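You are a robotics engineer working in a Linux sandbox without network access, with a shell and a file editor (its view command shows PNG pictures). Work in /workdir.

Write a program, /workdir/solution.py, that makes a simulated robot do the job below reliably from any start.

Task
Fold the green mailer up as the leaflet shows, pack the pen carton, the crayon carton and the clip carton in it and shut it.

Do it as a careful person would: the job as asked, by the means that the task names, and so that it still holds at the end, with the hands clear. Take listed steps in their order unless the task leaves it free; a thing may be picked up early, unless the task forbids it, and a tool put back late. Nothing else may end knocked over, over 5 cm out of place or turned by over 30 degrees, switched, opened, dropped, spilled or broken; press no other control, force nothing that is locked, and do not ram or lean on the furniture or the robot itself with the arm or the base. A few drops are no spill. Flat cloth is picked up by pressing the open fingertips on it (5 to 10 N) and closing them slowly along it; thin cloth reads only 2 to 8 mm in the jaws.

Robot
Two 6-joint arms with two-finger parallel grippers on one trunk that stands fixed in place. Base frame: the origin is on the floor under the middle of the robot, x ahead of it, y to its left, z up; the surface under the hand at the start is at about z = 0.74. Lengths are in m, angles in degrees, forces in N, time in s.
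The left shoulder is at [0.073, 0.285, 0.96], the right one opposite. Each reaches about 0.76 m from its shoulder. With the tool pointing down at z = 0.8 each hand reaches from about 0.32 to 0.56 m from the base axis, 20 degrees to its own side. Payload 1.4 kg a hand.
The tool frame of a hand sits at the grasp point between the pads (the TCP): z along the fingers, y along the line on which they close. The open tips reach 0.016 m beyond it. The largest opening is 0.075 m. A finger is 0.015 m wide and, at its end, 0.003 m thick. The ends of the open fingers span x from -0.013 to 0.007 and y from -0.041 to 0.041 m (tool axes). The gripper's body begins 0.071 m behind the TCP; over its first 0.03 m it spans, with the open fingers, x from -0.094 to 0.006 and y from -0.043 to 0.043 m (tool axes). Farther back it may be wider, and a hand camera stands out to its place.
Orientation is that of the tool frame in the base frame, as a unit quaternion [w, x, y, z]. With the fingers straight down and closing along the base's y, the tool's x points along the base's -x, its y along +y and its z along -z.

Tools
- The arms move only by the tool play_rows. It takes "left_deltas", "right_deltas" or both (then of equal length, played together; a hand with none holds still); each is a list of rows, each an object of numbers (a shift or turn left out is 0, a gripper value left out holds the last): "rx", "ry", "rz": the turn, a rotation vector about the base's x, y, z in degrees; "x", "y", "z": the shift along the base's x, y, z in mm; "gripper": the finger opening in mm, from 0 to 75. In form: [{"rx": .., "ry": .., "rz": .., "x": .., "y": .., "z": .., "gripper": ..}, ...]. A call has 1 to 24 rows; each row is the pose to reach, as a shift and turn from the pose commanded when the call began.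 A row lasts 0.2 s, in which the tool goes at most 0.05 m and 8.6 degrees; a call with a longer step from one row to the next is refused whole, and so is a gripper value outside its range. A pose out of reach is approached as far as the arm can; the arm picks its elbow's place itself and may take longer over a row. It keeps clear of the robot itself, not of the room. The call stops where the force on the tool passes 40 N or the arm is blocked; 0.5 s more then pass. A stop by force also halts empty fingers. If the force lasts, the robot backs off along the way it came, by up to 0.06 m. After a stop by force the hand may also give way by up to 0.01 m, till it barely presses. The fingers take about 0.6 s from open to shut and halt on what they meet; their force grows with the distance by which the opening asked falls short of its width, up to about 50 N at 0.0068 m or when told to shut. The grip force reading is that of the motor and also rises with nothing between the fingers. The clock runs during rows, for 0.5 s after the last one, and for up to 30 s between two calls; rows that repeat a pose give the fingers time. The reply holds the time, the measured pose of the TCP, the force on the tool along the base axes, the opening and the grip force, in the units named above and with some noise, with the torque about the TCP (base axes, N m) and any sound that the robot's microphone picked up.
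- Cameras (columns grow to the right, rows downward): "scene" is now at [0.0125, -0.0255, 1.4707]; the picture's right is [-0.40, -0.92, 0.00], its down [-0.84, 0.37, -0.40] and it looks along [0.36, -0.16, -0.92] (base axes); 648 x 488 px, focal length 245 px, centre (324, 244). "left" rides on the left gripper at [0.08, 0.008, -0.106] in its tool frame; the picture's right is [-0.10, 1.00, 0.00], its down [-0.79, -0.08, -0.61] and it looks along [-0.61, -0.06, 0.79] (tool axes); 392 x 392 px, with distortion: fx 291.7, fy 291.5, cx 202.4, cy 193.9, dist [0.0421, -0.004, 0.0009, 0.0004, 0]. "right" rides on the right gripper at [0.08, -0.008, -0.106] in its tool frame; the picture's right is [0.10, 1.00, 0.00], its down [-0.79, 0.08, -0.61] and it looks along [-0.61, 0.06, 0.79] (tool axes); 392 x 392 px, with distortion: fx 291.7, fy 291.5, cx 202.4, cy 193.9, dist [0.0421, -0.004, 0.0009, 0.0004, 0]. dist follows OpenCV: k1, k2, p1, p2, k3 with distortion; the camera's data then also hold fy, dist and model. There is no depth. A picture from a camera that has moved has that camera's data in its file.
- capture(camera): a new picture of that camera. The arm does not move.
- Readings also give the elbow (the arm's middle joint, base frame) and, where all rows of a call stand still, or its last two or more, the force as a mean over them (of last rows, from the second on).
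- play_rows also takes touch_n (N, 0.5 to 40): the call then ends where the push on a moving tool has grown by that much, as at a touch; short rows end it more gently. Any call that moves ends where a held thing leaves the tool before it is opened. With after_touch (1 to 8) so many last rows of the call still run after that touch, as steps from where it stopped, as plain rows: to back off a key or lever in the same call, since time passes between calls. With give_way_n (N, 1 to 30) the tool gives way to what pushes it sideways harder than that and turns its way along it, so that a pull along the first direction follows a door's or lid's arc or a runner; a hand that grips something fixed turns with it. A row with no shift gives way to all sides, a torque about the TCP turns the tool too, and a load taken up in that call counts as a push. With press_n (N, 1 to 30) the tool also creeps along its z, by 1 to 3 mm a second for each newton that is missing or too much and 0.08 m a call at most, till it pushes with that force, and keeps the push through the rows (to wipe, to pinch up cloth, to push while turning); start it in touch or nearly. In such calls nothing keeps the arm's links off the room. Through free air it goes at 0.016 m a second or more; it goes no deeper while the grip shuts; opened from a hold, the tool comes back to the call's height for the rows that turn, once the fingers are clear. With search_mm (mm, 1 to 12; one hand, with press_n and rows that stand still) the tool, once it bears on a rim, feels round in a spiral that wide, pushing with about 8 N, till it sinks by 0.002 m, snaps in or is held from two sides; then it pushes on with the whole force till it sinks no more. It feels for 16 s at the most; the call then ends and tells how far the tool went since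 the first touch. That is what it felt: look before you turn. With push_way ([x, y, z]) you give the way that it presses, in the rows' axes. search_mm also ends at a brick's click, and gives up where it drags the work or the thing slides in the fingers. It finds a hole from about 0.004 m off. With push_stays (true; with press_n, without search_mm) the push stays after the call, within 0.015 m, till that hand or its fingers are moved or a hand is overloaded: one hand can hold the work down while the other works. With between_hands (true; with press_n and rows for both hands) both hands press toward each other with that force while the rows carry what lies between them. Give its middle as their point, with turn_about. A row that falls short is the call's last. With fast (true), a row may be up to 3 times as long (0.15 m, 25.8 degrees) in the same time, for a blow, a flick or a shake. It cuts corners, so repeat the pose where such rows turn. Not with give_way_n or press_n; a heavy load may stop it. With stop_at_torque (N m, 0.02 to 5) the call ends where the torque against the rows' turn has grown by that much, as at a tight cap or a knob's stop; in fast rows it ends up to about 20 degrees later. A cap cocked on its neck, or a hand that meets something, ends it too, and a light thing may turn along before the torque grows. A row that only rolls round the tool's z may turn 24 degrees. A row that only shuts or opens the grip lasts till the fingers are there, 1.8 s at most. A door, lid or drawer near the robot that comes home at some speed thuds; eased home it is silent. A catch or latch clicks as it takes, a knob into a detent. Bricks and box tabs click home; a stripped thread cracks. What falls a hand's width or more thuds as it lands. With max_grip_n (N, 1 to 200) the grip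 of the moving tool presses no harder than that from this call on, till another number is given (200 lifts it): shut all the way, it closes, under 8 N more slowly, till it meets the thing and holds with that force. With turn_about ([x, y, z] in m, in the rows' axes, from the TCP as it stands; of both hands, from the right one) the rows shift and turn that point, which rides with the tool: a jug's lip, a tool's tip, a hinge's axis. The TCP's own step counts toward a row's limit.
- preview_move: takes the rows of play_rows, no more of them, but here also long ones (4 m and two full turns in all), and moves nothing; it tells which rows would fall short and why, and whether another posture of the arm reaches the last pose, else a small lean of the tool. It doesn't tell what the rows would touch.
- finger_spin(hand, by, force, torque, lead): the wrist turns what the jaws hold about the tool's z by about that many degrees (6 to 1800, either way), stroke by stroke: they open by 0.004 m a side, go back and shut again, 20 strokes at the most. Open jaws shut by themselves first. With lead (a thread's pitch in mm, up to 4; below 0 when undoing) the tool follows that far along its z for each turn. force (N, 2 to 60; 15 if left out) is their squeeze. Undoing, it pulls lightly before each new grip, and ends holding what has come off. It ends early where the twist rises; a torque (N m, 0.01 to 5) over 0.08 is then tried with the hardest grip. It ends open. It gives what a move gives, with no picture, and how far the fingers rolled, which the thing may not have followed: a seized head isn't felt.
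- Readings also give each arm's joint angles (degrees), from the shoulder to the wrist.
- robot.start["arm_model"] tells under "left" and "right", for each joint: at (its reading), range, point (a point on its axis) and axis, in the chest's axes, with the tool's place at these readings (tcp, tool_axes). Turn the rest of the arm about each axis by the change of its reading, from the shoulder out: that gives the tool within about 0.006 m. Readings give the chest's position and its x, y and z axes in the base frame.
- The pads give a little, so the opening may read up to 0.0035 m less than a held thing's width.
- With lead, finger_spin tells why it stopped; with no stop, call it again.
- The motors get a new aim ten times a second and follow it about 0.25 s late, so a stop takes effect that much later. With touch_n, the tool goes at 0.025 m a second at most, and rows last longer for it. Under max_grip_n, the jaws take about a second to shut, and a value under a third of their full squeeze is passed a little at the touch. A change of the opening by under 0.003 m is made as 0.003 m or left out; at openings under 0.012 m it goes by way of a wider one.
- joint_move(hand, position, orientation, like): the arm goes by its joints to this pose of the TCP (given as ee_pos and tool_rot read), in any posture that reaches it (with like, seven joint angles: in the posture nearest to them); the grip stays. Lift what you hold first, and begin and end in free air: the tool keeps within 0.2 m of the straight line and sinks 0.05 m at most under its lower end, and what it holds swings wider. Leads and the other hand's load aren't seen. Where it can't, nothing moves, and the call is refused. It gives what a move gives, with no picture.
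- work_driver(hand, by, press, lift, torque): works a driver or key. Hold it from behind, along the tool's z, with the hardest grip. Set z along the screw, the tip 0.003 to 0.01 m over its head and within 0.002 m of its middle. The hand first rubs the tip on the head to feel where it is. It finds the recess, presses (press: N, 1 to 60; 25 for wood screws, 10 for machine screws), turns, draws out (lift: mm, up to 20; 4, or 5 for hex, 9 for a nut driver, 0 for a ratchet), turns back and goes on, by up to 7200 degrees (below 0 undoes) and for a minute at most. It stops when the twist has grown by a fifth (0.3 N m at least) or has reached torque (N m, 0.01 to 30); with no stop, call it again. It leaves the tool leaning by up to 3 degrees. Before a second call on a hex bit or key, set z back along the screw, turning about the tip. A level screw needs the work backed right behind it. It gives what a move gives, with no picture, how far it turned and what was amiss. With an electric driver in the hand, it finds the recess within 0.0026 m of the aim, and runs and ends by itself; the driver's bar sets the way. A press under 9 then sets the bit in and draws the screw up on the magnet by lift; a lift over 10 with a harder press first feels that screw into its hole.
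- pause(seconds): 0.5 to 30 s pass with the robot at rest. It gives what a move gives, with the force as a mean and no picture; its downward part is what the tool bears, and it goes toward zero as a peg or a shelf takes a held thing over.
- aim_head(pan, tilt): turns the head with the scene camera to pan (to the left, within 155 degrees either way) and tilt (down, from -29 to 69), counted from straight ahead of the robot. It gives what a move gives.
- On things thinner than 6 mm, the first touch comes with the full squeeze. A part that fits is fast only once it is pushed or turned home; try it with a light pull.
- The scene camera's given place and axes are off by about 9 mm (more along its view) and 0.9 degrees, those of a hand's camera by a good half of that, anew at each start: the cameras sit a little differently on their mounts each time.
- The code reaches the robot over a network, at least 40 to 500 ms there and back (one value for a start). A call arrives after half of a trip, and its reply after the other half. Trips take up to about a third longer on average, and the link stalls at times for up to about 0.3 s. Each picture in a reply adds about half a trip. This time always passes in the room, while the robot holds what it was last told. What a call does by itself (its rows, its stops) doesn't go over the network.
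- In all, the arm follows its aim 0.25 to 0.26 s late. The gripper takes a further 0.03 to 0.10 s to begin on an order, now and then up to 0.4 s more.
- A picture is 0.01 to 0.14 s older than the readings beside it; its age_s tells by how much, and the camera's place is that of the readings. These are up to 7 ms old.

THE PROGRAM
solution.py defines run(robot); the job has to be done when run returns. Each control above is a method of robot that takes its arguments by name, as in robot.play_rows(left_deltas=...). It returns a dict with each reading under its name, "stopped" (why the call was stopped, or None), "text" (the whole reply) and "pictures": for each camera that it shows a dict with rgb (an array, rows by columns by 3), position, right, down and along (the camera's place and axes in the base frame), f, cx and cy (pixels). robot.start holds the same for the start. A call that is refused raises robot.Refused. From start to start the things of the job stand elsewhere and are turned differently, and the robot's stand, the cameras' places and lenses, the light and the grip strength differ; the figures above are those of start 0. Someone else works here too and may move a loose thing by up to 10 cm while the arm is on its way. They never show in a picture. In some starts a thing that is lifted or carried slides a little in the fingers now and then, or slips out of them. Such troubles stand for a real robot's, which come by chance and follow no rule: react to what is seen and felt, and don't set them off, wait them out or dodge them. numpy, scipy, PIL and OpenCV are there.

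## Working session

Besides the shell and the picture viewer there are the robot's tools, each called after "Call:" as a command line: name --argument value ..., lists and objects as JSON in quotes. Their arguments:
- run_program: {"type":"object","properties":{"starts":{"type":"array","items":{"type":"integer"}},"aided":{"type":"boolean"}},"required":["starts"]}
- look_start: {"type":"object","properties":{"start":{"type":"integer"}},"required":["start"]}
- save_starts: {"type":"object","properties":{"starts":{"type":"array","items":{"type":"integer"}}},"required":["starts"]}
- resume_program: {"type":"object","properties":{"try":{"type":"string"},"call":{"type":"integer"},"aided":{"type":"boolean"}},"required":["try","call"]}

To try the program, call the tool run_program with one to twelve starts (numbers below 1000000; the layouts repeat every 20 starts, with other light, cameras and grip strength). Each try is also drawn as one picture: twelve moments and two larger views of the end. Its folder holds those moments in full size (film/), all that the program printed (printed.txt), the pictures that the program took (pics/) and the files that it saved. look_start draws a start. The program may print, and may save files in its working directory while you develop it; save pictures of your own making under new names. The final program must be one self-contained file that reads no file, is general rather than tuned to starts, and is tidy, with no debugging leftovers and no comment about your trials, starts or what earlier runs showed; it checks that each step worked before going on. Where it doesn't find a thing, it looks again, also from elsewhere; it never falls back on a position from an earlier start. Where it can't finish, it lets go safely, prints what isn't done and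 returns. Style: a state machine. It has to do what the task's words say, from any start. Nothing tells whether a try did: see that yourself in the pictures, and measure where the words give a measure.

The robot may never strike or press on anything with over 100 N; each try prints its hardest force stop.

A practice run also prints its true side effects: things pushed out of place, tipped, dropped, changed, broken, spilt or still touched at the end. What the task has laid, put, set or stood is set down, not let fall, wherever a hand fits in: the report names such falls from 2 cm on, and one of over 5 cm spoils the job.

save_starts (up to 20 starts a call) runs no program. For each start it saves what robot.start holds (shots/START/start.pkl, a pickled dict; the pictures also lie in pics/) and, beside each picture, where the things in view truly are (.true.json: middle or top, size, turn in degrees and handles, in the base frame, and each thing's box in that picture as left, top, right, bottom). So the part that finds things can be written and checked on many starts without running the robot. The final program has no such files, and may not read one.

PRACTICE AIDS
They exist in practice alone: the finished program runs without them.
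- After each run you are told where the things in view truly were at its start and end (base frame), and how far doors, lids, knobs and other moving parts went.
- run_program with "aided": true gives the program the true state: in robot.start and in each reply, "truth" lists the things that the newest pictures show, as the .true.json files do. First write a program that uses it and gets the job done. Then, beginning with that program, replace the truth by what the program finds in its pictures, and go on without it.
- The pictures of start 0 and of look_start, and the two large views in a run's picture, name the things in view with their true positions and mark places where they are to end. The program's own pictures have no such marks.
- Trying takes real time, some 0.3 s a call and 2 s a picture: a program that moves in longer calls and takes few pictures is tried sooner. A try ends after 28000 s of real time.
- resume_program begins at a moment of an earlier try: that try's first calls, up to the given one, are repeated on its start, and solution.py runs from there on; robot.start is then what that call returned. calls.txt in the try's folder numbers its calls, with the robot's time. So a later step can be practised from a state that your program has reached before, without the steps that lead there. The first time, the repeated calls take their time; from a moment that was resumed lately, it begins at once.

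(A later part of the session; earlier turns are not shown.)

View /workdir/v/all0.png

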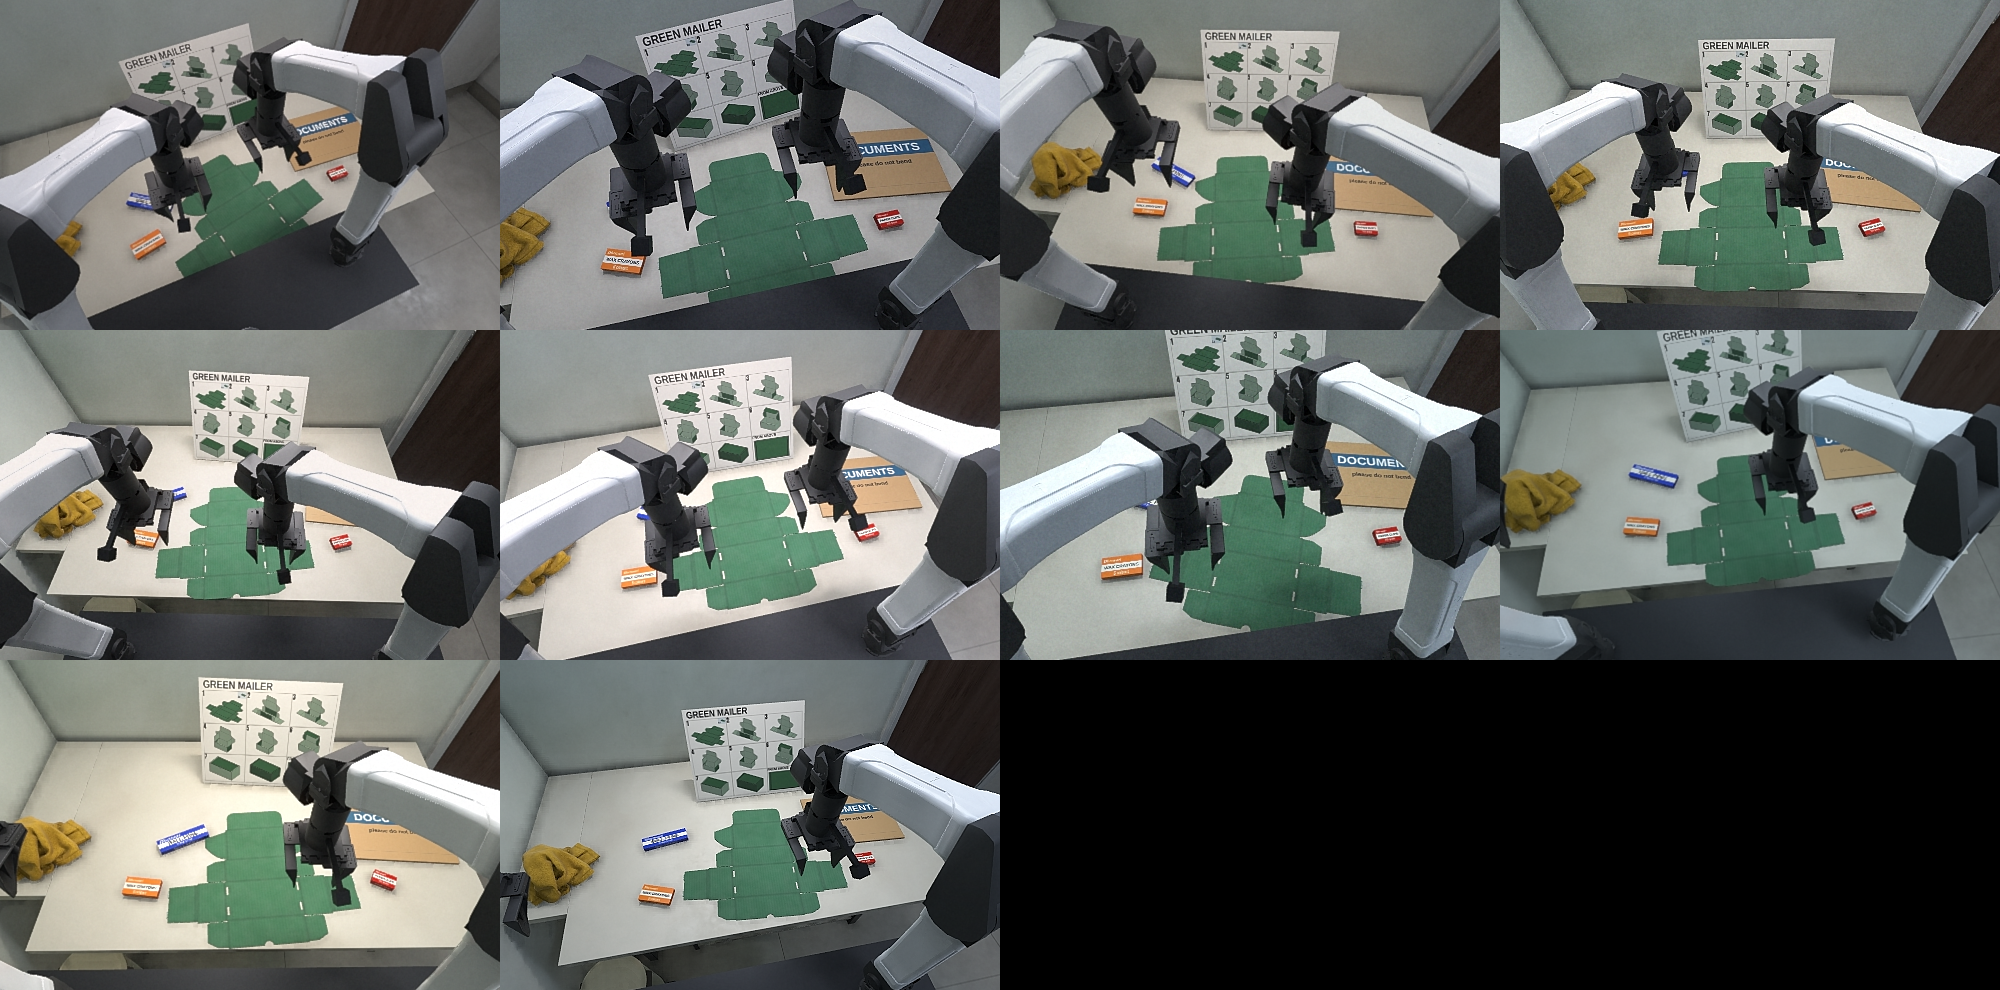

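View /workdir/v/all1.png

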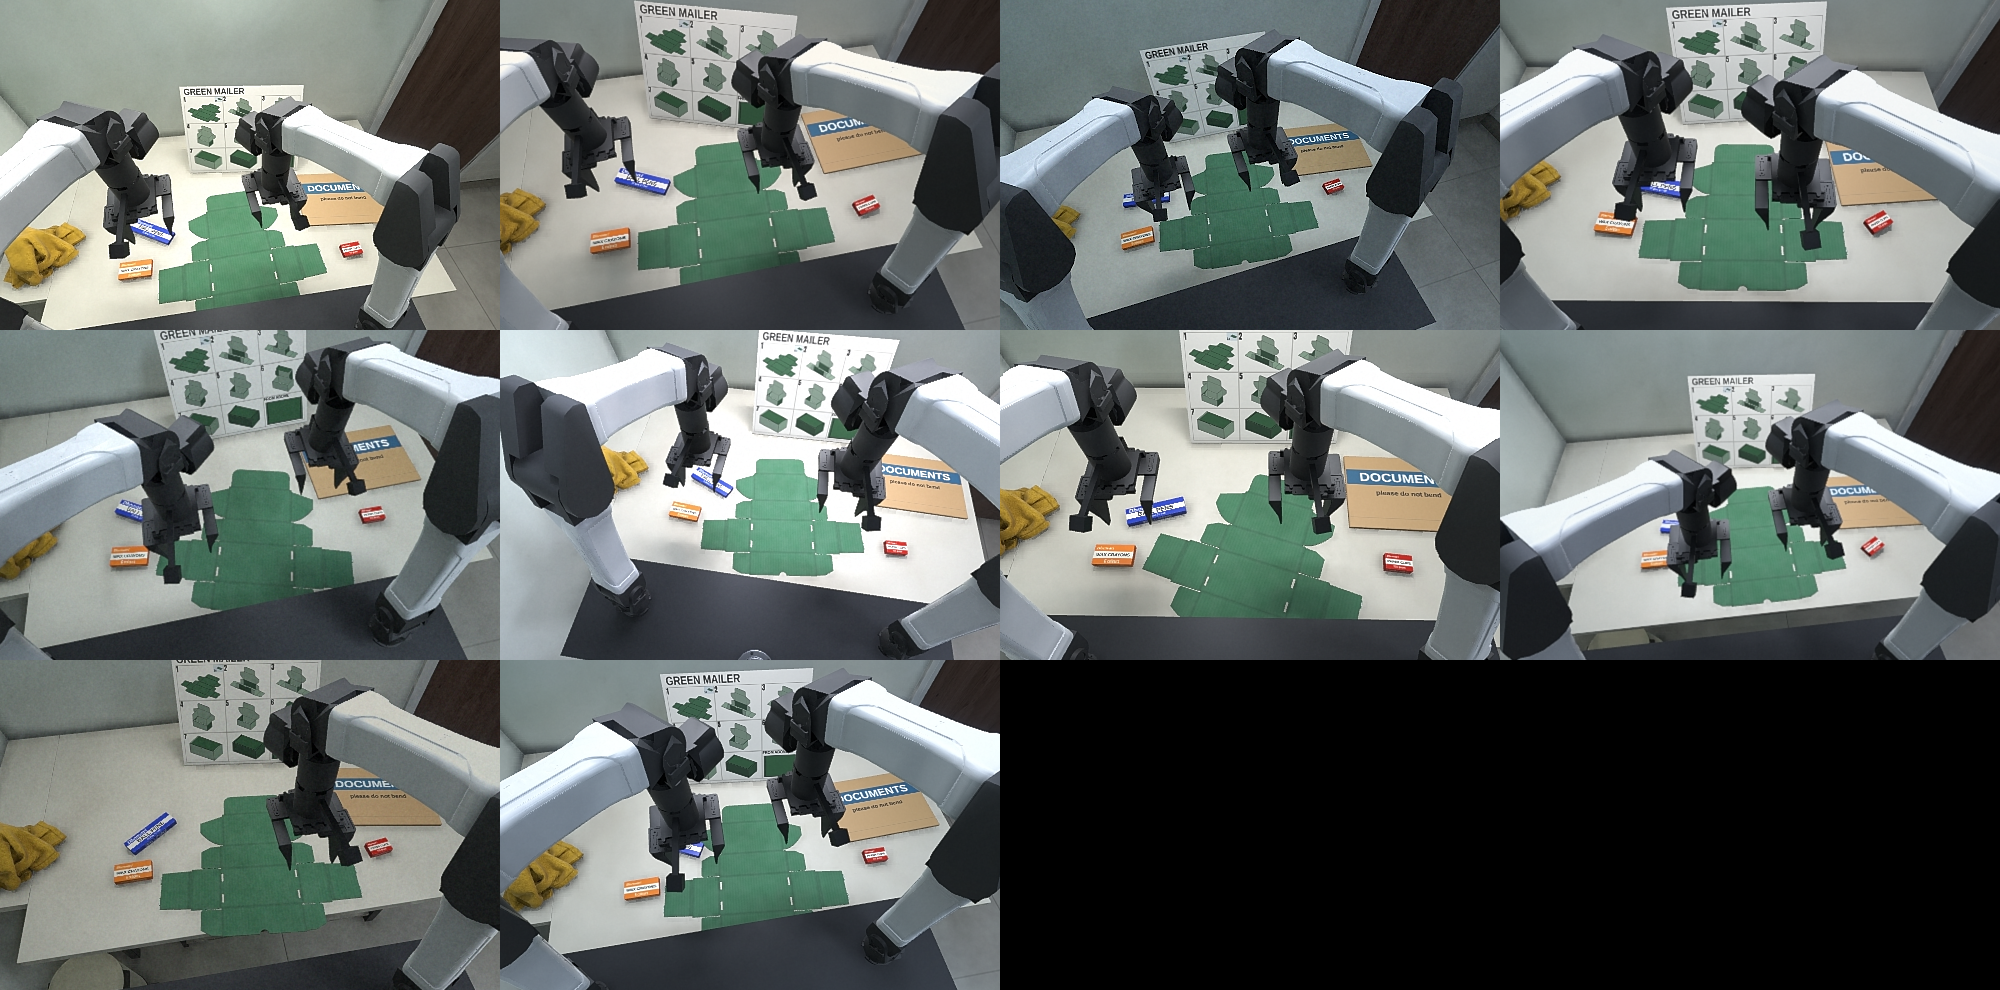

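View /workdir/v/z0.png

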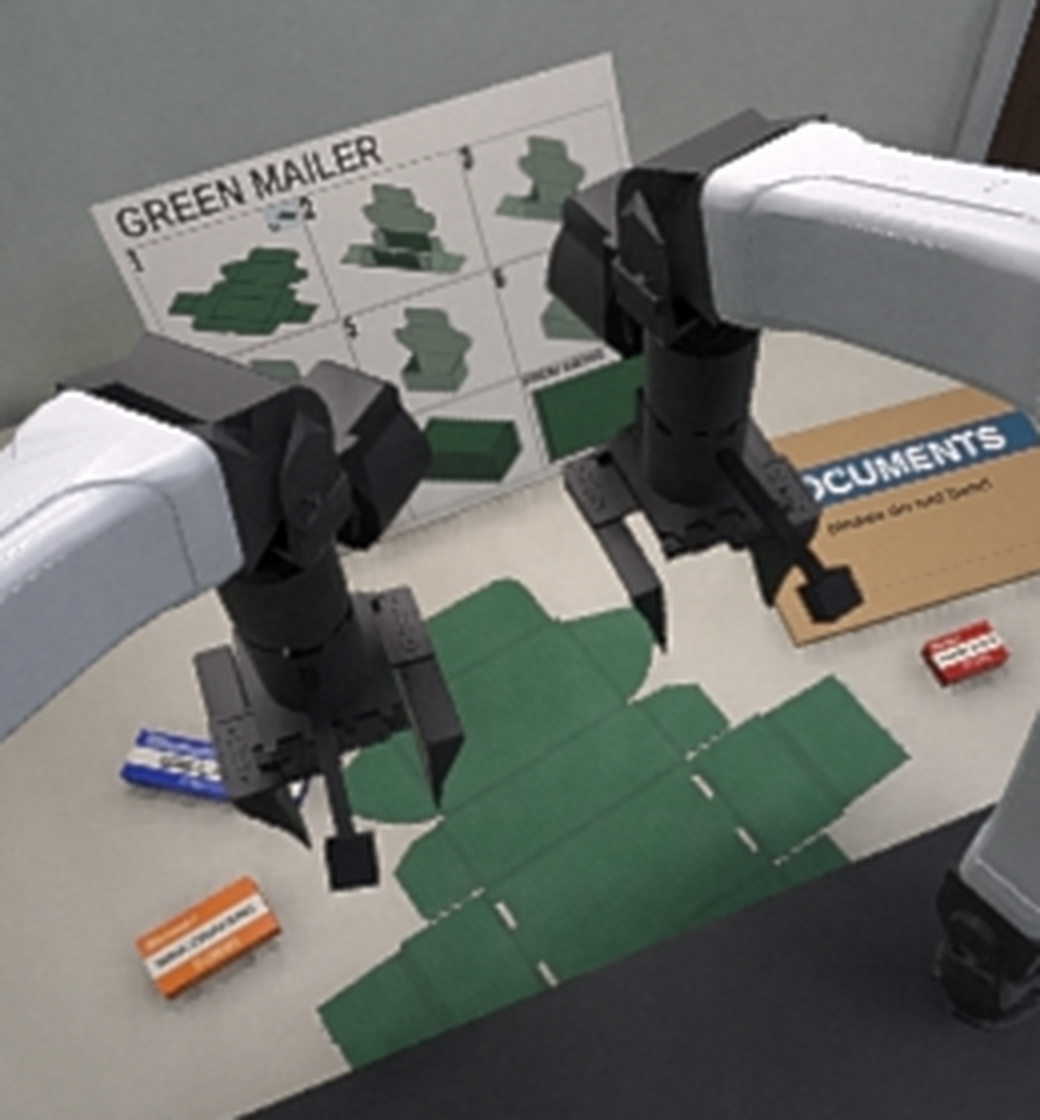

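```bash
cd /workdir; python3 -c "
import json,numpy as np
for i in (13,17,9):
    d=json.load(open(f'shots/{i}/pics/000_scene.true.json'))
    print(i)
    c=np.array(d['things'][0]['centre'])
    for t in d['things']:
        t.pop('box',None)
        for k in ('centre','pivot','top'):
            if k in t: t[k]=np.round(np.array(t[k])-c,3).tolist()
        if 'handles' in t: t['handles']=np.round(np.array(t['handles'])-c,3).tolist()
        print('   ',t)
"
python3 -c "
import pickle
for i in range(20):
    d=pickle.load(open(f'shots/{i}/start.pkl','rb'))
    s=d['pictures']['scene']
    print(i,d['left_ee_pos'],d['right_ee_pos'],d['chest position'],d['head pan, tilt'],s['position'],s['f'],s['rgb'].shape,d['pictures']['left']['f'],d['pictures']['left']['rgb'].shape, d['arm_model']['left']['point'][0])
"
```

```text
13
    {'name': 'green mailer', 'centre': [0.0, 0.0, 0.0], 'size': [0.206, 0.113, 0.003], 'yaw': -90.0, 'tilt': 0, 'foot_top_z': [0.74, 0.743]}
    {'name': 'pen carton', 'centre': [0.152, 0.225, 0.007], 'size': [0.15, 0.045, 0.016], 'yaw': -101.0, 'tilt': 0, 'foot_top_z': [0.74, 0.756]}
    {'name': 'green mailer inside', 'top': [0.004, 0.0, 0.002], 'size': [0.162, 0.086], 'yaw': -90.0}
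    {'name': 'crayon carton', 'centre': [0.038, 0.323, 0.007], 'size': [0.095, 0.052, 0.016], 'yaw': -97.0, 'tilt': 0, 'foot_top_z': [0.74, 0.756]}
    {'name': 'clip carton', 'centre': [0.047, -0.346, 0.008], 'size': [0.062, 0.04, 0.018], 'yaw': -61.0, 'tilt': 0, 'foot_top_z': [0.74, 0.758]}
    {'name': 'green mailer left outer wall', 'centre': [0.0, 0.14, 0.0], 'moves': 'turns', 'axis': [1.0, 0.0, 0.0], 'pivot': [0.0, 0.103, 0.0], 'now': -0.0, 'shut_open': [90.0, 0.0]}
    {'name': 'green mailer right front ear', 'centre': [-0.091, -0.126, 0.0], 'handles': [[-0.087, -0.145, 0.0]], 'moves': 'turns', 'axis': [-1.0, 0.0, 0.0], 'pivot': [-0.093, -0.1, 0.0], 'now': -0.0, 'shut_open': [90.0, 0.0]}
    {'name': 'green mailer left front ear', 'centre': [-0.091, 0.125, 0.0], 'handles': [[-0.087, 0.144, 0.0]], 'moves': 'turns', 'axis': [1.0, 0.0, 0.0], 'pivot': [-0.093, 0.099, 0.0], 'now': -0.0, 'shut_open': [90.0, 0.0]}
    {'name': 'green mailer left wall top', 'centre': [0.0, 0.179, 0.0], 'moves': 'turns', 'axis': [1.0, 0.0, 0.0], 'pivot': [0.0, 0.176, 0.0], 'now': 0.0, 'shut_open': [90.0, 0.0]}
    {'name': 'green mailer front wall', 'centre': [-0.092, 0.0, 0.0], 'moves': 'turns', 'axis': [0.0, 1.0, 0.0], 'pivot': [-0.056, 0.0, 0.0], 'now': 0.0, 'shut_open': [90.0, 0.0]}
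    {'name': 'green mailer left inner wall', 'centre': [0.0, 0.219, 0.0], 'handles': [[0.0, 0.247, 0.0]], 'moves': 'turns', 'axis': [1.0, 0.0, 0.0], 'pivot': [0.0, 0.183, 0.0], 'now': 0.0, 'shut_open': [90.0, 0.0]}
    {'name': 'green mailer right outer wall', 'centre': [0.0, -0.14, 0.0], 'moves': 'turns', 'axis': [-1.0, 0.0, 0.0], 'pivot': [0.0, -0.104, 0.0], 'now': -0.0, 'shut_open': [90.0, 0.0]}
    {'name': 'green mailer right wall top', 'centre': [0.001, -0.18, 0.0], 'moves': 'turns', 'axis': [-1.0, 0.0, 0.0], 'pivot': [0.001, -0.177, 0.0], 'now': 0.0, 'shut_open': [90.0, 0.0]}
    {'name': 'green mailer left back ear', 'centre': [0.092, 0.125, 0.0], 'handles': [[0.088, 0.144, 0.0]], 'moves': 'turns', 'axis': [1.0, 0.0, 0.0], 'pivot': [0.094, 0.1, 0.0], 'now': 0.0, 'shut_open': [90.0, 0.0]}
    {'name': 'green mailer right inner wall', 'centre': [0.001, -0.22, 0.0], 'handles': [[0.001, -0.248, 0.0]], 'moves': 'turns', 'axis': [-1.0, 0.0, 0.0], 'pivot': [0.001, -0.184, 0.0], 'now': 0.0, 'shut_open': [90.0, 0.0]}
    {'name': 'green mailer right back ear', 'centre': [0.092, -0.126, 0.0], 'handles': [[0.088, -0.145, 0.0]], 'moves': 'turns', 'axis': [-1.0, 0.0, 0.0], 'pivot': [0.094, -0.1, 0.0], 'now': 0.0, 'shut_open': [90.0, 0.0]}
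17
    {'name': 'green mailer', 'centre': [0.0, 0.0, 0.0], 'size': [0.206, 0.113, 0.003], 'yaw': -90.0, 'tilt': 0, 'foot_top_z': [0.74, 0.743]}
    {'name': 'pen carton', 'centre': [0.151, 0.239, 0.007], 'size': [0.15, 0.045, 0.016], 'yaw': -101.0, 'tilt': 0, 'foot_top_z': [0.74, 0.756]}
    {'name': 'green mailer inside', 'top': [0.004, 0.0, 0.002], 'size': [0.162, 0.086], 'yaw': -90.0}
    {'name': 'crayon carton', 'centre': [0.042, 0.318, 0.007], 'size': [0.095, 0.052, 0.016], 'yaw': -90.0, 'tilt': 0, 'foot_top_z': [0.74, 0.756]}
    {'name': 'clip carton', 'centre': [0.012, -0.353, 0.008], 'size': [0.062, 0.04, 0.018], 'yaw': -60.0, 'tilt': 0, 'foot_top_z': [0.74, 0.758]}
    {'name': 'green mailer left front ear', 'centre': [-0.093, 0.125, 0.0], 'handles': [[-0.089, 0.144, 0.0]], 'moves': 'turns', 'axis': [1.0, 0.0, 0.0], 'pivot': [-0.095, 0.1, 0.0], 'now': -0.0, 'shut_open': [90.0, 0.0]}
    {'name': 'green mailer left outer wall', 'centre': [-0.001, 0.14, 0.0], 'moves': 'turns', 'axis': [1.0, 0.0, 0.0], 'pivot': [-0.001, 0.104, 0.0], 'now': -0.0, 'shut_open': [90.0, 0.0]}
    {'name': 'green mailer left wall top', 'centre': [-0.001, 0.18, 0.0], 'moves': 'turns', 'axis': [1.0, 0.0, 0.0], 'pivot': [-0.001, 0.177, 0.0], 'now': 0.0, 'shut_open': [90.0, 0.0]}
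    {'name': 'green mailer left inner wall', 'centre': [-0.001, 0.219, 0.0], 'handles': [[-0.002, 0.248, 0.0]], 'moves': 'turns', 'axis': [1.0, 0.0, 0.0], 'pivot': [-0.001, 0.183, 0.0], 'now': 0.0, 'shut_open': [90.0, 0.0]}
    {'name': 'green mailer front wall', 'centre': [-0.093, 0.0, 0.0], 'moves': 'turns', 'axis': [0.0, 1.0, 0.0], 'pivot': [-0.057, 0.0, 0.0], 'now': 0.0, 'shut_open': [90.0, 0.0]}
    {'name': 'green mailer right front ear', 'centre': [-0.091, -0.125, 0.0], 'handles': [[-0.087, -0.144, 0.0]], 'moves': 'turns', 'axis': [-1.0, 0.0, 0.0], 'pivot': [-0.094, -0.1, 0.0], 'now': -0.0, 'shut_open': [90.0, 0.0]}
    {'name': 'green mailer right outer wall', 'centre': [0.0, -0.14, 0.0], 'moves': 'turns', 'axis': [-1.0, 0.0, 0.0], 'pivot': [0.0, -0.103, 0.0], 'now': -0.0, 'shut_open': [90.0, 0.0]}
    {'name': 'green mailer right wall top', 'centre': [0.001, -0.18, 0.0], 'moves': 'turns', 'axis': [-1.0, 0.0, 0.0], 'pivot': [0.001, -0.176, 0.0], 'now': 0.0, 'shut_open': [90.0, 0.0]}
    {'name': 'green mailer left back ear', 'centre': [0.091, 0.126, 0.0], 'handles': [[0.087, 0.145, 0.0]], 'moves': 'turns', 'axis': [1.0, 0.0, 0.0], 'pivot': [0.093, 0.101, 0.0], 'now': 0.0, 'shut_open': [90.0, 0.0]}
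    {'name': 'green mailer right inner wall', 'centre': [0.001, -0.219, 0.0], 'handles': [[0.001, -0.247, 0.0]], 'moves': 'turns', 'axis': [-1.0, 0.0, 0.0], 'pivot': [0.001, -0.183, 0.0], 'now': 0.0, 'shut_open': [90.0, 0.0]}
    {'name': 'green mailer right back ear', 'centre': [0.092, -0.124, 0.0], 'handles': [[0.088, -0.144, 0.0]], 'moves': 'turns', 'axis': [-1.0, 0.0, 0.0], 'pivot': [0.094, -0.099, 0.0], 'now': 0.0, 'shut_open': [90.0, 0.0]}
9
    {'name': 'green mailer', 'centre': [0.0, 0.0, 0.0], 'size': [0.206, 0.113, 0.003], 'yaw': -96.0, 'tilt': 0, 'foot_top_z': [0.74, 0.743]}
    {'name': 'pen carton', 'centre': [0.215, 0.304, 0.007], 'size': [0.15, 0.045, 0.016], 'yaw': -81.0, 'tilt': 0, 'foot_top_z': [0.74, 0.756]}
    {'name': 'green mailer inside', 'top': [0.004, 0.0, 0.002], 'size': [0.162, 0.086], 'yaw': -96.0}
    {'name': 'crayon carton', 'centre': [0.003, 0.335, 0.007], 'size': [0.095, 0.052, 0.016], 'yaw': -109.0, 'tilt': 0, 'foot_top_z': [0.74, 0.756]}
    {'name': 'clip carton', 'centre': [0.012, -0.335, 0.008], 'size': [0.062, 0.04, 0.018], 'yaw': -90.0, 'tilt': 0, 'foot_top_z': [0.74, 0.758]}
    {'name': 'green mailer right front ear', 'centre': [-0.103, -0.115, 0.0], 'handles': [[-0.101, -0.135, 0.0]], 'moves': 'turns', 'axis': [-1.0, 0.1, 0.0], 'pivot': [-0.103, -0.09, 0.0], 'now': -0.0, 'shut_open': [90.0, 0.0]}
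    {'name': 'green mailer front wall', 'centre': [-0.092, 0.009, 0.0], 'moves': 'turns', 'axis': [0.1, 1.0, 0.0], 'pivot': [-0.056, 0.006, 0.0], 'now': 0.0, 'shut_open': [90.0, 0.0]}
    {'name': 'green mailer right outer wall', 'centre': [-0.013, -0.139, 0.0], 'moves': 'turns', 'axis': [-1.0, 0.1, 0.0], 'pivot': [-0.01, -0.103, 0.0], 'now': -0.0, 'shut_open': [90.0, 0.0]}
    {'name': 'green mailer right wall top', 'centre': [-0.017, -0.179, 0.0], 'moves': 'turns', 'axis': [-1.0, 0.1, 0.0], 'pivot': [-0.017, -0.175, 0.0], 'now': 0.0, 'shut_open': [90.0, 0.0]}
    {'name': 'green mailer right inner wall', 'centre': [-0.021, -0.218, 0.0], 'handles': [[-0.024, -0.246, 0.0]], 'moves': 'turns', 'axis': [-1.0, 0.1, 0.0], 'pivot': [-0.017, -0.182, 0.0], 'now': 0.0, 'shut_open': [90.0, 0.0]}
    {'name': 'green mailer right back ear', 'centre': [0.079, -0.133, 0.0], 'handles': [[0.074, -0.152, 0.0]], 'moves': 'turns', 'axis': [-1.0, 0.1, 0.0], 'pivot': [0.084, -0.108, 0.0], 'now': 0.0, 'shut_open': [90.0, 0.0]}
    {'name': 'green mailer left front ear', 'centre': [-0.079, 0.134, 0.0], 'handles': [[-0.073, 0.152, 0.0]], 'moves': 'turns', 'axis': [1.0, -0.1, 0.0], 'pivot': [-0.083, 0.109, 0.0], 'now': -0.0, 'shut_open': [90.0, 0.0]}
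    {'name': 'green mailer back wall', 'centre': [0.093, -0.009, 0.0], 'moves': 'turns', 'axis': [-0.1, -1.0, 0.0], 'pivot': [0.056, -0.005, 0.0], 'now': -0.0, 'shut_open': [90.0, 0.0]}
    {'name': 'yellow t-shirt', 'centre': [0.135, 0.634, 0.031], 'corners': [[0.477, 0.53, 0.744], [0.625, 0.362, 0.748], [0.677, 0.444, 0.742], [0.507, 0.579, 0.744]], 'top_z': 0.851, 'own_corners': [[0.499, 0.475, 0.741], [0.571, 0.483, 0.741], [0.627, 0.381, 0.741], [0.523, 0.556, 0.741]], 'lies_open': 0.21, 'neck': [0.662, 0.457, 0.745]}
    {'name': 'green mailer left outer wall', 'centre': [0.014, 0.14, 0.0], 'moves': 'turns', 'axis': [1.0, -0.1, 0.0], 'pivot': [0.01, 0.103, 0.0], 'now': -0.0, 'shut_open': [90.0, 0.0]}
    {'name': 'green mailer left wall top', 'centre': [0.018, 0.179, 0.0], 'moves': 'turns', 'axis': [1.0, -0.1, 0.0], 'pivot': [0.017, 0.176, 0.0], 'now': 0.0, 'shut_open': [90.0, 0.0]}
0 [0.2736, 0.01, 0.9541] [0.3244, -0.2244, 0.9529] [0.0001, 0.0001, 0.96] [-23.6, 66.5] [ 0.0125 -0.0255  1.4707] 245.1 (488, 648, 3) 291.7 (392, 392, 3) [0.06, 0.3, -0.0409]
1 [0.263, 0.072, 1.002] [0.2781, -0.185, 1.0148] [-0.0, -0.0, 0.96] [-12.1, 62.3] [ 0.0224 -0.0147  1.4756] 318.8 (488, 648, 3) 291.7 (392, 392, 3) [0.06, 0.3, -0.0409]
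2 [0.3039, 0.2499, 1.0256] [0.2686, -0.0524, 0.9818] [0.0001, 0.0002, 0.96] [6.0, 62.9] [0.0227 0.0073 1.4749] 268.8 (488, 648, 3) 291.7 (392, 392, 3) [0.06, 0.3, -0.0409]
3 [0.3508, 0.1804, 0.9534] [0.3195, -0.0928, 0.9527] [0.0, -0.0001, 0.96] [2.1, 59.7] [0.0273 0.0027 1.4788] 283.5 (488, 648, 3) 291.7 (392, 392, 3) [0.06, 0.3, -0.0409]
4 [0.304, 0.2504, 0.9721] [0.2706, -0.0424, 0.9529] [0.0001, -0.0, 0.9601] [2.7, 62.0] [0.0243 0.0033 1.476 ] 242.5 (488, 648, 3) 291.7 (392, 392, 3) [0.06, 0.3, -0.0409]
5 [0.2666, 0.0564, 0.9588] [0.3161, -0.2358, 0.958] [0.0, -0.0001, 0.96] [-12.3, 61.5] [ 0.0234 -0.015   1.4766] 275.0 (488, 648, 3) 291.7 (392, 392, 3) [0.06, 0.3, -0.0409]
6 [0.2694, 0.0517, 0.9536] [0.3589, -0.165, 0.9535] [0.0003, -0.0001, 0.9601] [-9.4, 63.4] [ 0.0214 -0.0112  1.4742] 327.7 (488, 648, 3) 291.7 (392, 392, 3) [0.06, 0.3, -0.0409]
7 [0.2673, 0.4596, 1.005] [0.3148, -0.108, 0.9536] [-0.0, 0.0001, 0.9598] [-5.2, 66.7] [ 0.0175 -0.0058  1.4705] 278.0 (488, 648, 3) 291.7 (392, 392, 3) [0.06, 0.3, -0.0409]
8 [0.2668, 0.4603, 1.0017] [0.3058, -0.1337, 0.9534] [0.0001, 0.0, 0.96] [-0.6, 60.2] [ 2.6800e-02 -8.0000e-04  1.4782e+00] 296.6 (488, 648, 3) 291.7 (392, 392, 3) [0.06, 0.3, -0.0409]
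9 [0.2934, 0.4185, 0.9562] [0.318, -0.2332, 0.9806] [0.0001, 0.0, 0.96] [-10.1, 57.8] [ 0.0287 -0.0133  1.4814] 268.6 (488, 648, 3) 291.7 (392, 392, 3) [0.06, 0.3, -0.0409]
10 [0.2925, 0.1593, 1.0239] [0.3125, -0.1167, 0.9846] [-0.0, -0.0001, 0.96] [-8.2, 58.1] [ 0.0288 -0.0108  1.481 ] 252.3 (488, 648, 3) 291.7 (392, 392, 3) [0.06, 0.3, -0.0409]
11 [0.374, 0.1984, 0.9532] [0.3071, -0.1262, 0.9534] [-0.0002, -0.0, 0.96] [-10.8, 65.8] [ 0.0177 -0.0122  1.4715] 292.5 (488, 648, 3) 291.7 (392, 392, 3) [0.06, 0.3, -0.0409]
12 [0.3272, 0.0734, 0.9539] [0.3039, -0.135, 1.0106] [0.0001, -0.0001, 0.9599] [-16.5, 64.0] [ 0.0187 -0.0191  1.4735] 242.5 (488, 648, 3) 291.7 (392, 392, 3) [0.06, 0.3, -0.0409]
13 [0.2991, 0.1469, 0.9894] [0.2625, -0.0687, 0.9909] [-0.0001, 0.0002, 0.96] [-0.7, 62.4] [ 2.3800e-02 -9.0000e-04  1.4754e+00] 324.0 (488, 648, 3) 291.7 (392, 392, 3) [0.06, 0.3, -0.0409]
14 [0.2667, 0.056, 0.9534] [0.3607, -0.2373, 0.9526] [0.0001, -0.0002, 0.9601] [-10.8, 65.2] [ 0.0187 -0.0123  1.4722] 295.7 (488, 648, 3) 291.7 (392, 392, 3) [0.06, 0.3, -0.0409]
15 [0.3463, 0.1936, 0.9534] [0.3046, -0.1348, 0.9941] [0.0, -0.0001, 0.96] [8.8, 68.8] [0.0139 0.0092 1.4683] 242.9 (488, 648, 3) 291.7 (392, 392, 3) [0.06, 0.3, -0.0409]
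16 [0.3204, 0.2307, 0.953] [0.3244, -0.0809, 0.9545] [0.0001, 0.0001, 0.9599] [-0.5, 63.0] [ 2.3000e-02 -7.0000e-04  1.4748e+00] 326.7 (488, 648, 3) 291.7 (392, 392, 3) [0.06, 0.3, -0.0409]
17 [0.2681, 0.0569, 0.9539] [0.2991, -0.1475, 1.0021] [-0.0001, 0.0001, 0.9601] [-5.6, 59.9] [ 0.0268 -0.0071  1.4786] 267.9 (488, 648, 3) 291.7 (392, 392, 3) [0.06, 0.3, -0.0409]
18 [0.2818, 0.4408, 0.9498] [0.2968, -0.1536, 0.9987] [0.0, -0.0001, 0.96] [-10.6, 61.0] [ 0.0245 -0.0131  1.4773] 318.2 (488, 648, 3) 291.7 (392, 392, 3) [0.06, 0.3, -0.0409]
19 [0.268, 0.057, 1.0009] [0.2873, -0.1697, 0.9942] [0.0, -0.0, 0.9599] [-10.6, 66.3] [ 0.0172 -0.0117  1.471 ] 273.2 (488, 648, 3) 291.7 (392, 392, 3) [0.06, 0.3, -0.0409]
```

Call:
look_start --start 8

```text
time: 0.0
left_ee_pos: [0.2668, 0.4603, 1.0017]
left_tool_rot: [-0.003, 0.0, 1.0, 0.005]
left_ft_force: [-0.6, -0.1, -0.3]
left_torque: [0.01, 0.01, 0.0]
left_gripper_width: 0.0751
left_grasp_force: 0.1
left_joint angles: [-32.2, 5.6, 0.0, 93.9, 80.5, 90.7, -32.2]
left_elbow: [0.099, 0.3241, 1.2231]
right_ee_pos: [0.3058, -0.1337, 0.9534]
right_tool_rot: [0.001, 0.001, 1.0, 0.004]
right_ft_force: [-0.5, -0.8, -0.6]
right_torque: [0.0, 0.0, 0.02]
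right_gripper_width: 0.0751
right_grasp_force: 0.1
right_joint angles: [29.6, 13.5, 0.0, 95.5, 70.7, 89.6, 29.7]
right_elbow: [0.1311, -0.26, 1.2171]
chest position: [0.0001, 0.0, 0.96]
chest axes: [[1.0, 0.0, 0.0], [0.0, 1.0, 0.0], [0.0, 0.0, 1.0]]
head pan, tilt: [-0.6, 60.2]
pictures: runs/002_start8/pics/000_scene.png, runs/002_start8/pics/000_right.png, runs/002_start8/pics/000_left.png
```

```bash
cd /workdir; mkdir -p dev; cat > dev/lib0.py <<'EOF'
import numpy as np, pickle
from scipy.spatial.transform import Rotation as Rot

def q2R(q): return Rot.from_quat([q[1],q[2],q[3],q[0]]).as_matrix()
def R2q(R):
    x,y,z,w=Rot.from_matrix(R).as_quat(); return [float(w),float(x),float(y),float(z)]
def rv(v): return Rot.from_rotvec(np.radians(v)).as_matrix()
DOWN=np.diag([-1.,1.,-1.])
class Bot:
    def __init__(s,robot):
        s.r=robot; s.last=robot.start; s.log=[]
        s.cmd={h:(np.array(s.last[h+'_ee_pos']),q2R(s.last[h+'_tool_rot'])) for h in('left','right')}
    def pose(s,h): return np.array(s.last[h+'_ee_pos']),q2R(s.last[h+'_tool_rot'])
    def go(s,fast=False,grip=None,**tg):
        opts={k:tg.pop(k) for k in list(tg) if k not in('left','right')}
        n=1
        for h,(p,R) in tg.items():
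            p0,R0=s.cmd[h]
            n=max(n,int(np.ceil(np.linalg.norm(np.array(p)-p0)/0.045)),int(np.ceil(np.degrees(Rot.from_matrix(R@R0.T).magnitude())/8)))
        st={h:s.cmd[h] for h in tg}
        for a in range(0,n,24):
            kw={}
            for h,(p,R) in tg.items():
                p0,R0=st[h]; w=Rot.from_matrix(R@R0.T).as_rotvec(); rows=[]
                pc,Rc=s.cmd[h]
                for i in range(a,min(n,a+24)):
                    t=(i+1)/n
                    pp=p0+(np.array(p)-p0)*t; RR=Rot.from_rotvec(w*t).as_matrix()@R0
                    d=(pp-pc)*1000; r=np.degrees(Rot.from_matrix(RR@Rc.T).as_rotvec())
                    row=dict(x=d[0],y=d[1],z=d[2],rx=r[0],ry=r[1],rz=r[2])
                    if grip is not None: row['gripper']=grip
                    rows.append({k:float(v) for k,v in row.items()})
                s.cmd[h]=(pp,RR); kw[h+'_deltas']=rows
            s.last=s.r.play_rows(**kw,**opts)
        return s.last
EOF
cat > dev/e1.py <<'EOF'
def run(robot):
    b=Bot(robot)
    r=b.go(right=([0.33,-0.40,1.0],DOWN))
    print(r['text'], list(r.keys()), list(r.get('pictures',{})))
    r=robot.capture(camera='scene'); print(r['text'])
    b.go(right=([0.45,-0.07,0.99],rv([0,-40,0])@DOWN))
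    r=robot.capture(camera='right'); print(r['text'])
    for y in (0.05,-0.05,-0.15):
      for z in (1.05,0.95,0.87):
        r=b.go(right=([0.62,y,z],rv([0,-35,0])@DOWN))
        print(r['right_ee_pos'],r['stopped'])
        r=robot.capture(camera='right')
    r=b.go(right=([0.4,-0.05,1.0],rv([0,25,0])@DOWN))
    r=robot.capture(camera='right')
    print(robot.preview_move(right_deltas=[dict(x=500)]))
    print([a for a in dir(robot) if not a.startswith('_')])
EOF
cat dev/lib0.py dev/e1.py > solution.py
```

```text
(no output)
```

Call:
run_program --starts '[8]'

```text
start 8: the program ran to its end; ended at 22 s after 25 calls; force stops 0; side effects: none; picture: runs/003_start8/film.png
truly, at the start (base frame, m): green mailer middle [0.373, -0.047, 0.741], turned -86.0 degrees; pen carton middle [0.566, 0.187, 0.748], turned -64.0 degrees; green mailer inside top [0.377, -0.047, 0.743], turned -86.0 degrees; crayon carton middle [0.404, 0.281, 0.748], turned -97.0 degrees; clip carton middle [0.422, -0.38, 0.749], turned -116.0 degrees; green mailer right front ear middle [0.291, -0.179, 0.741], turned to -0.0 degrees (shut 90.0, open 0.0); green mailer front wall middle [0.28, -0.054, 0.741], turned to 0.0 degrees (shut 90.0, open 0.0); green mailer right outer wall middle [0.383, -0.187, 0.741], turned to -0.0 degrees (shut 90.0, open 0.0); green mailer right wall top middle [0.386, -0.226, 0.741], turned to 0.0 degrees (shut 90.0, open 0.0); green mailer right inner wall middle [0.389, -0.265, 0.741], turned to 0.0 degrees (shut 90.0, open 0.0); green mailer right back ear middle [0.473, -0.165, 0.741], turned to 0.0 degrees (shut 90.0, open 0.0); green mailer back wall middle [0.466, -0.04, 0.741], turned to -0.0 degrees (shut 90.0,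 open 0.0); green mailer left front ear middle [0.272, 0.071, 0.741], turned to -0.0 degrees (shut 90.0, open 0.0); green mailer left outer wall middle [0.363, 0.093, 0.741], turned to -0.0 degrees (shut 90.0, open 0.0); green mailer right lid wing middle [0.565, -0.152, 0.741], turned to 0.0 degrees (shut 90.0, open 0.0); green mailer left back ear middle [0.455, 0.085, 0.741], turned to 0.0 degrees (shut 90.0, open 0.0)
truly, at the end (base frame, m): green mailer middle [0.373, -0.047, 0.741], turned -86.0 degrees; pen carton middle [0.566, 0.187, 0.748], turned -64.0 degrees; green mailer inside top [0.377, -0.047, 0.743], turned -86.0 degrees; crayon carton middle [0.404, 0.281, 0.748], turned -97.0 degrees; clip carton middle [0.422, -0.38, 0.749], turned -116.0 degrees; green mailer right front ear middle [0.291, -0.179, 0.741], turned to -0.0 degrees (shut 90.0, open 0.0); green mailer right outer wall middle [0.383, -0.187, 0.741], turned to -0.0 degrees (shut 90.0, open 0.0); green mailer front wall middle [0.28, -0.054, 0.741], turned to 0.0 degrees (shut 90.0, open 0.0); green mailer right wall top middle [0.386, -0.226, 0.741], turned to 0.0 degrees (shut 90.0, open 0.0); green mailer right back ear middle [0.473, -0.165, 0.741], turned to 0.0 degrees (shut 90.0, open 0.0); green mailer right inner wall middle [0.389, -0.265, 0.741], turned to 0.0 degrees (shut 90.0, open 0.0); green mailer back wall middle [0.466, -0.04, 0.741], turned to -0.0 degrees (shut 90.0, open 0.0); green mailer left front ear middle [0.272, 0.071, 0.741], turned to -0.0 degrees (shut 90.0, open 0.0); green mailer left outer wall middle [0.363, 0.093, 0.741], turned to -0.0 degrees (shut 90.0, open 0.0); green mailer right lid wing middle [0.565, -0.152, 0.741], turned to 0.0 degrees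 (shut 90.0, open 0.0); green mailer lid middle [0.557, -0.033, 0.741], turned to -0.0 degrees (shut 90.0, open 0.0)
truly, parts that move: green mailer right front ear turns from 90 (shut) to 0 (open) degrees: -0 at the start, -0 to -0 on the way, -0 at the end; green mailer front wall turns from 90 (shut) to 0 (open) degrees: 0 at the start, 0 to 0 on the way, 0 at the end; green mailer right outer wall turns from 90 (shut) to 0 (open) degrees: -0 at the start, -0 to -0 on the way, -0 at the end; green mailer right wall top turns from 90 (shut) to 0 (open) degrees: 0 at the start, 0 to 0 on the way, 0 at the end; green mailer right inner wall turns from 90 (shut) to 0 (open) degrees: 0 at the start, 0 to 0 on the way, 0 at the end; green mailer right back ear turns from 90 (shut) to 0 (open) degrees: 0 at the start, 0 to 0 on the way, 0 at the end; green mailer back wall turns from 90 (shut) to 0 (open) degrees: -0 at the start, -0 to -0 on the way, -0 at the end; green mailer left front ear turns from 90 (shut) to 0 (open) degrees: -0 at the start, -0 to -0 on the way, -0 at the end
time: 2.0
left_ee_pos: [0.2669, 0.4602, 1.0017]
left_tool_rot: [-0.003, 0.0, 1.0, 0.006]
left_ft_force: [-0.2, 0.1, 0.3]
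left_torque: [-0.03, 0.0, 0.0]
left_gripper_width: 0.0751
left_grasp_force: 0.1
left_joint angles: [-32.2, 5.6, 0.0, 93.9, 80.4, 90.7, -32.2]
left_elbow: [0.099, 0.3241, 1.2231]
right_ee_pos: [0.3301, -0.3986, 0.9998]
right_tool_rot: [-0.001, 0.003, 1.0, -0.003]
right_ft_force: [-2.3, 1.8, -1.5]
right_torque: [-0.06, 0.0, -0.08]
right_gripper_width: 0.0751
right_grasp_force: 0.0
right_joint angles: [-17.3, 12.7, 0.0, 85.9, 81.3, 90.3, -17.0]
right_elbow: [0.135, -0.3231, 1.2178]
right joints allow a turn about the tool's z of: [140.0, -100.0]
chest position: [0.0001, 0.0, 0.96]
chest axes: [[1.0, 0.0, 0.0], [0.0, 1.0, 0.0], [0.0, 0.0, 1.0]]
head pan, tilt: [-0.6, 60.2] ['stopped', 'text', 'time', 'left_ee_pos', 'left_tool_rot', 'left_ft_force', 'left_torque', 'left_gripper_width', 'left_grasp_force', 'left_joint angles', 'left_elbow', 'right_ee_pos', 'right_tool_rot', 'right_ft_force', 'right_torque', 'right_gripper_width', 'right_grasp_force', 'right_joint angles', 'right_elbow', "right joints allow a turn about the tool's z of", 'chest position', 'chest axes', 'head pan, tilt', 'pictures'] []
taken
taken
[0.5285, -0.0133, 1.0241] None
[0.5285, -0.0129, 0.9098] None
[0.532, -0.0094, 0.8486] None
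[0.5321, -0.1159, 1.0074] None
[0.5301, -0.1136, 0.921] None
[0.5282, -0.1149, 0.8462] None
[0.5284, -0.2116, 1.0102] None
[0.529, -0.2115, 0.9252] None
[0.5294, -0.2122, 0.8439] None
{'stopped': None, 'text': 'right hand would fall short: row 1 (row 1: joint 4 at its end (1 is at the shoulder); short by 0.496 m and 0.0 degrees; no clear posture reaches the last pose from here)', 'right hand would fall short': 'row 1 (row 1: joint 4 at its end (1 is at the shoulder); short by 0.496 m and 0.0 degrees; no clear posture reaches the last pose from here)', 'pictures': {}}
['Refused', 'start']
```

```bash
cd /workdir; ls runs/003_start8 runs/003_start8/*/; cat runs/003_start8/calls.txt; python3 -c "
from PIL import Image
import glob
fs=sorted(glob.glob('runs/003_start8/pics/*right.png'))
W=Image.new('RGB',(4*392,3*392))
for j,f in enumerate(fs[:12]): W.paste(Image.open(f),((j%4)*392,(j//4)*392))
W.save('v/a.png'); print(fs)"
```

```text
runs/003_start8:
calls.txt
film
film.png
pics
printed.txt
solution.py

runs/003_start8/film/:
00_0s.png
01_0s.png
02_2s.png
03_2s.png
04_8s.png
05_8s.png
06_13s.png
07_13s.png
08_19s.png
09_19s.png
10_22s.png
11_22s.png

runs/003_start8/pics/:
000_left.json
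000_left.png
000_right.json
000_right.png
000_scene.json
000_scene.png
002_scene.json
002_scene.png
004_right.json
004_right.png
006_right.json
006_right.png
009_right.json
009_right.png
011_right.json
011_right.png
013_right.json
013_right.png
015_right.json
015_right.png
018_right.json
018_right.png
020_right.json
020_right.png
022_right.json
022_right.png
025_right.json
025_right.png
027_right.json
027_right.png
1 2.0 s play_rows
2 2.2 s capture
3 4.6 s play_rows
4 4.7 s capture
5 6.1 s play_rows
6 6.3 s capture
7 7.7 s play_rows
8 7.8 s capture
9 9.1 s play_rows
10 9.3 s capture
11 11.1 s play_rows
12 11.2 s capture
13 12.6 s play_rows
14 12.7 s capture
15 13.9 s play_rows
16 14.1 s capture
17 15.8 s play_rows
18 16.0 s capture
19 17.4 s play_rows
20 17.5 s capture
21 18.7 s play_rows
22 18.8 s capture
23 21.2 s play_rows
24 21.4 s capture
25 21.6 s preview_move
['runs/003_start8/pics/000_right.png', 'runs/003_start8/pics/004_right.png', 'runs/003_start8/pics/006_right.png', 'runs/003_start8/pics/009_right.png', 'runs/003_start8/pics/011_right.png', 'runs/003_start8/pics/013_right.png', 'runs/003_start8/pics/015_right.png', 'runs/003_start8/pics/018_right.png', 'runs/003_start8/pics/020_right.png', 'runs/003_start8/pics/022_right.png', 'runs/003_start8/pics/025_right.png', 'runs/003_start8/pics/027_right.png']
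```

View /workdir/v/a.png

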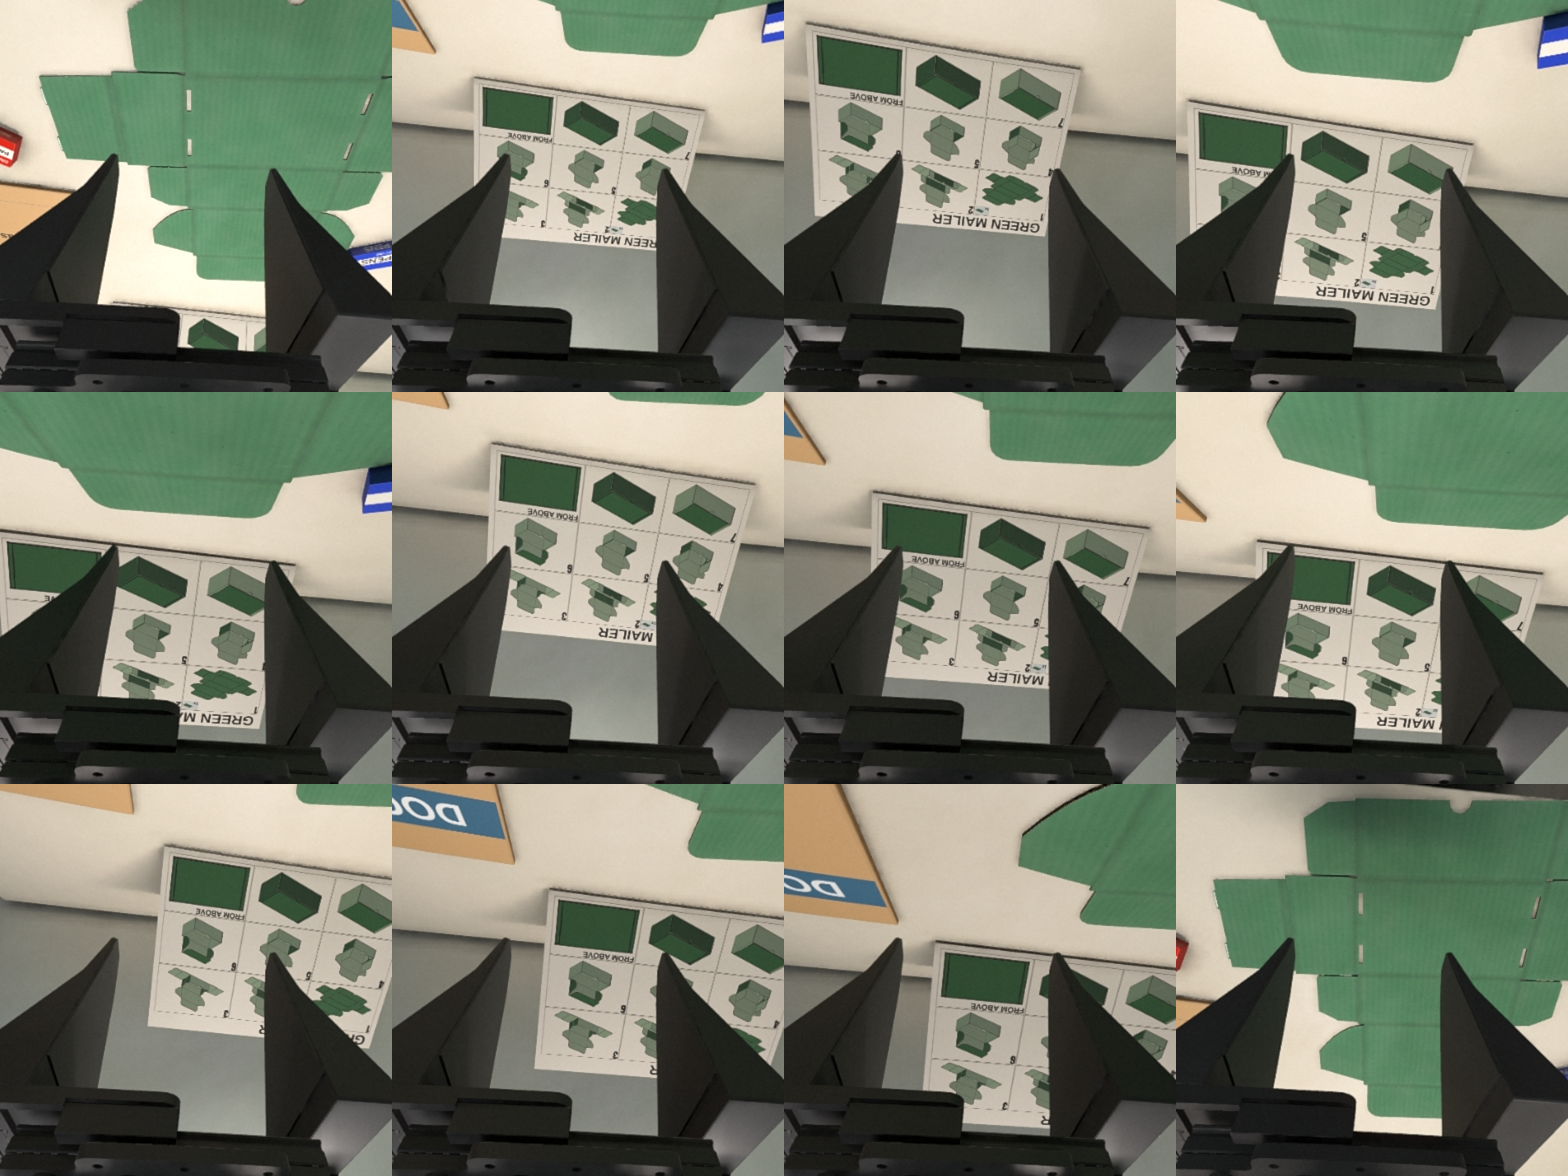

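View /workdir/runs/003_start8/film.png

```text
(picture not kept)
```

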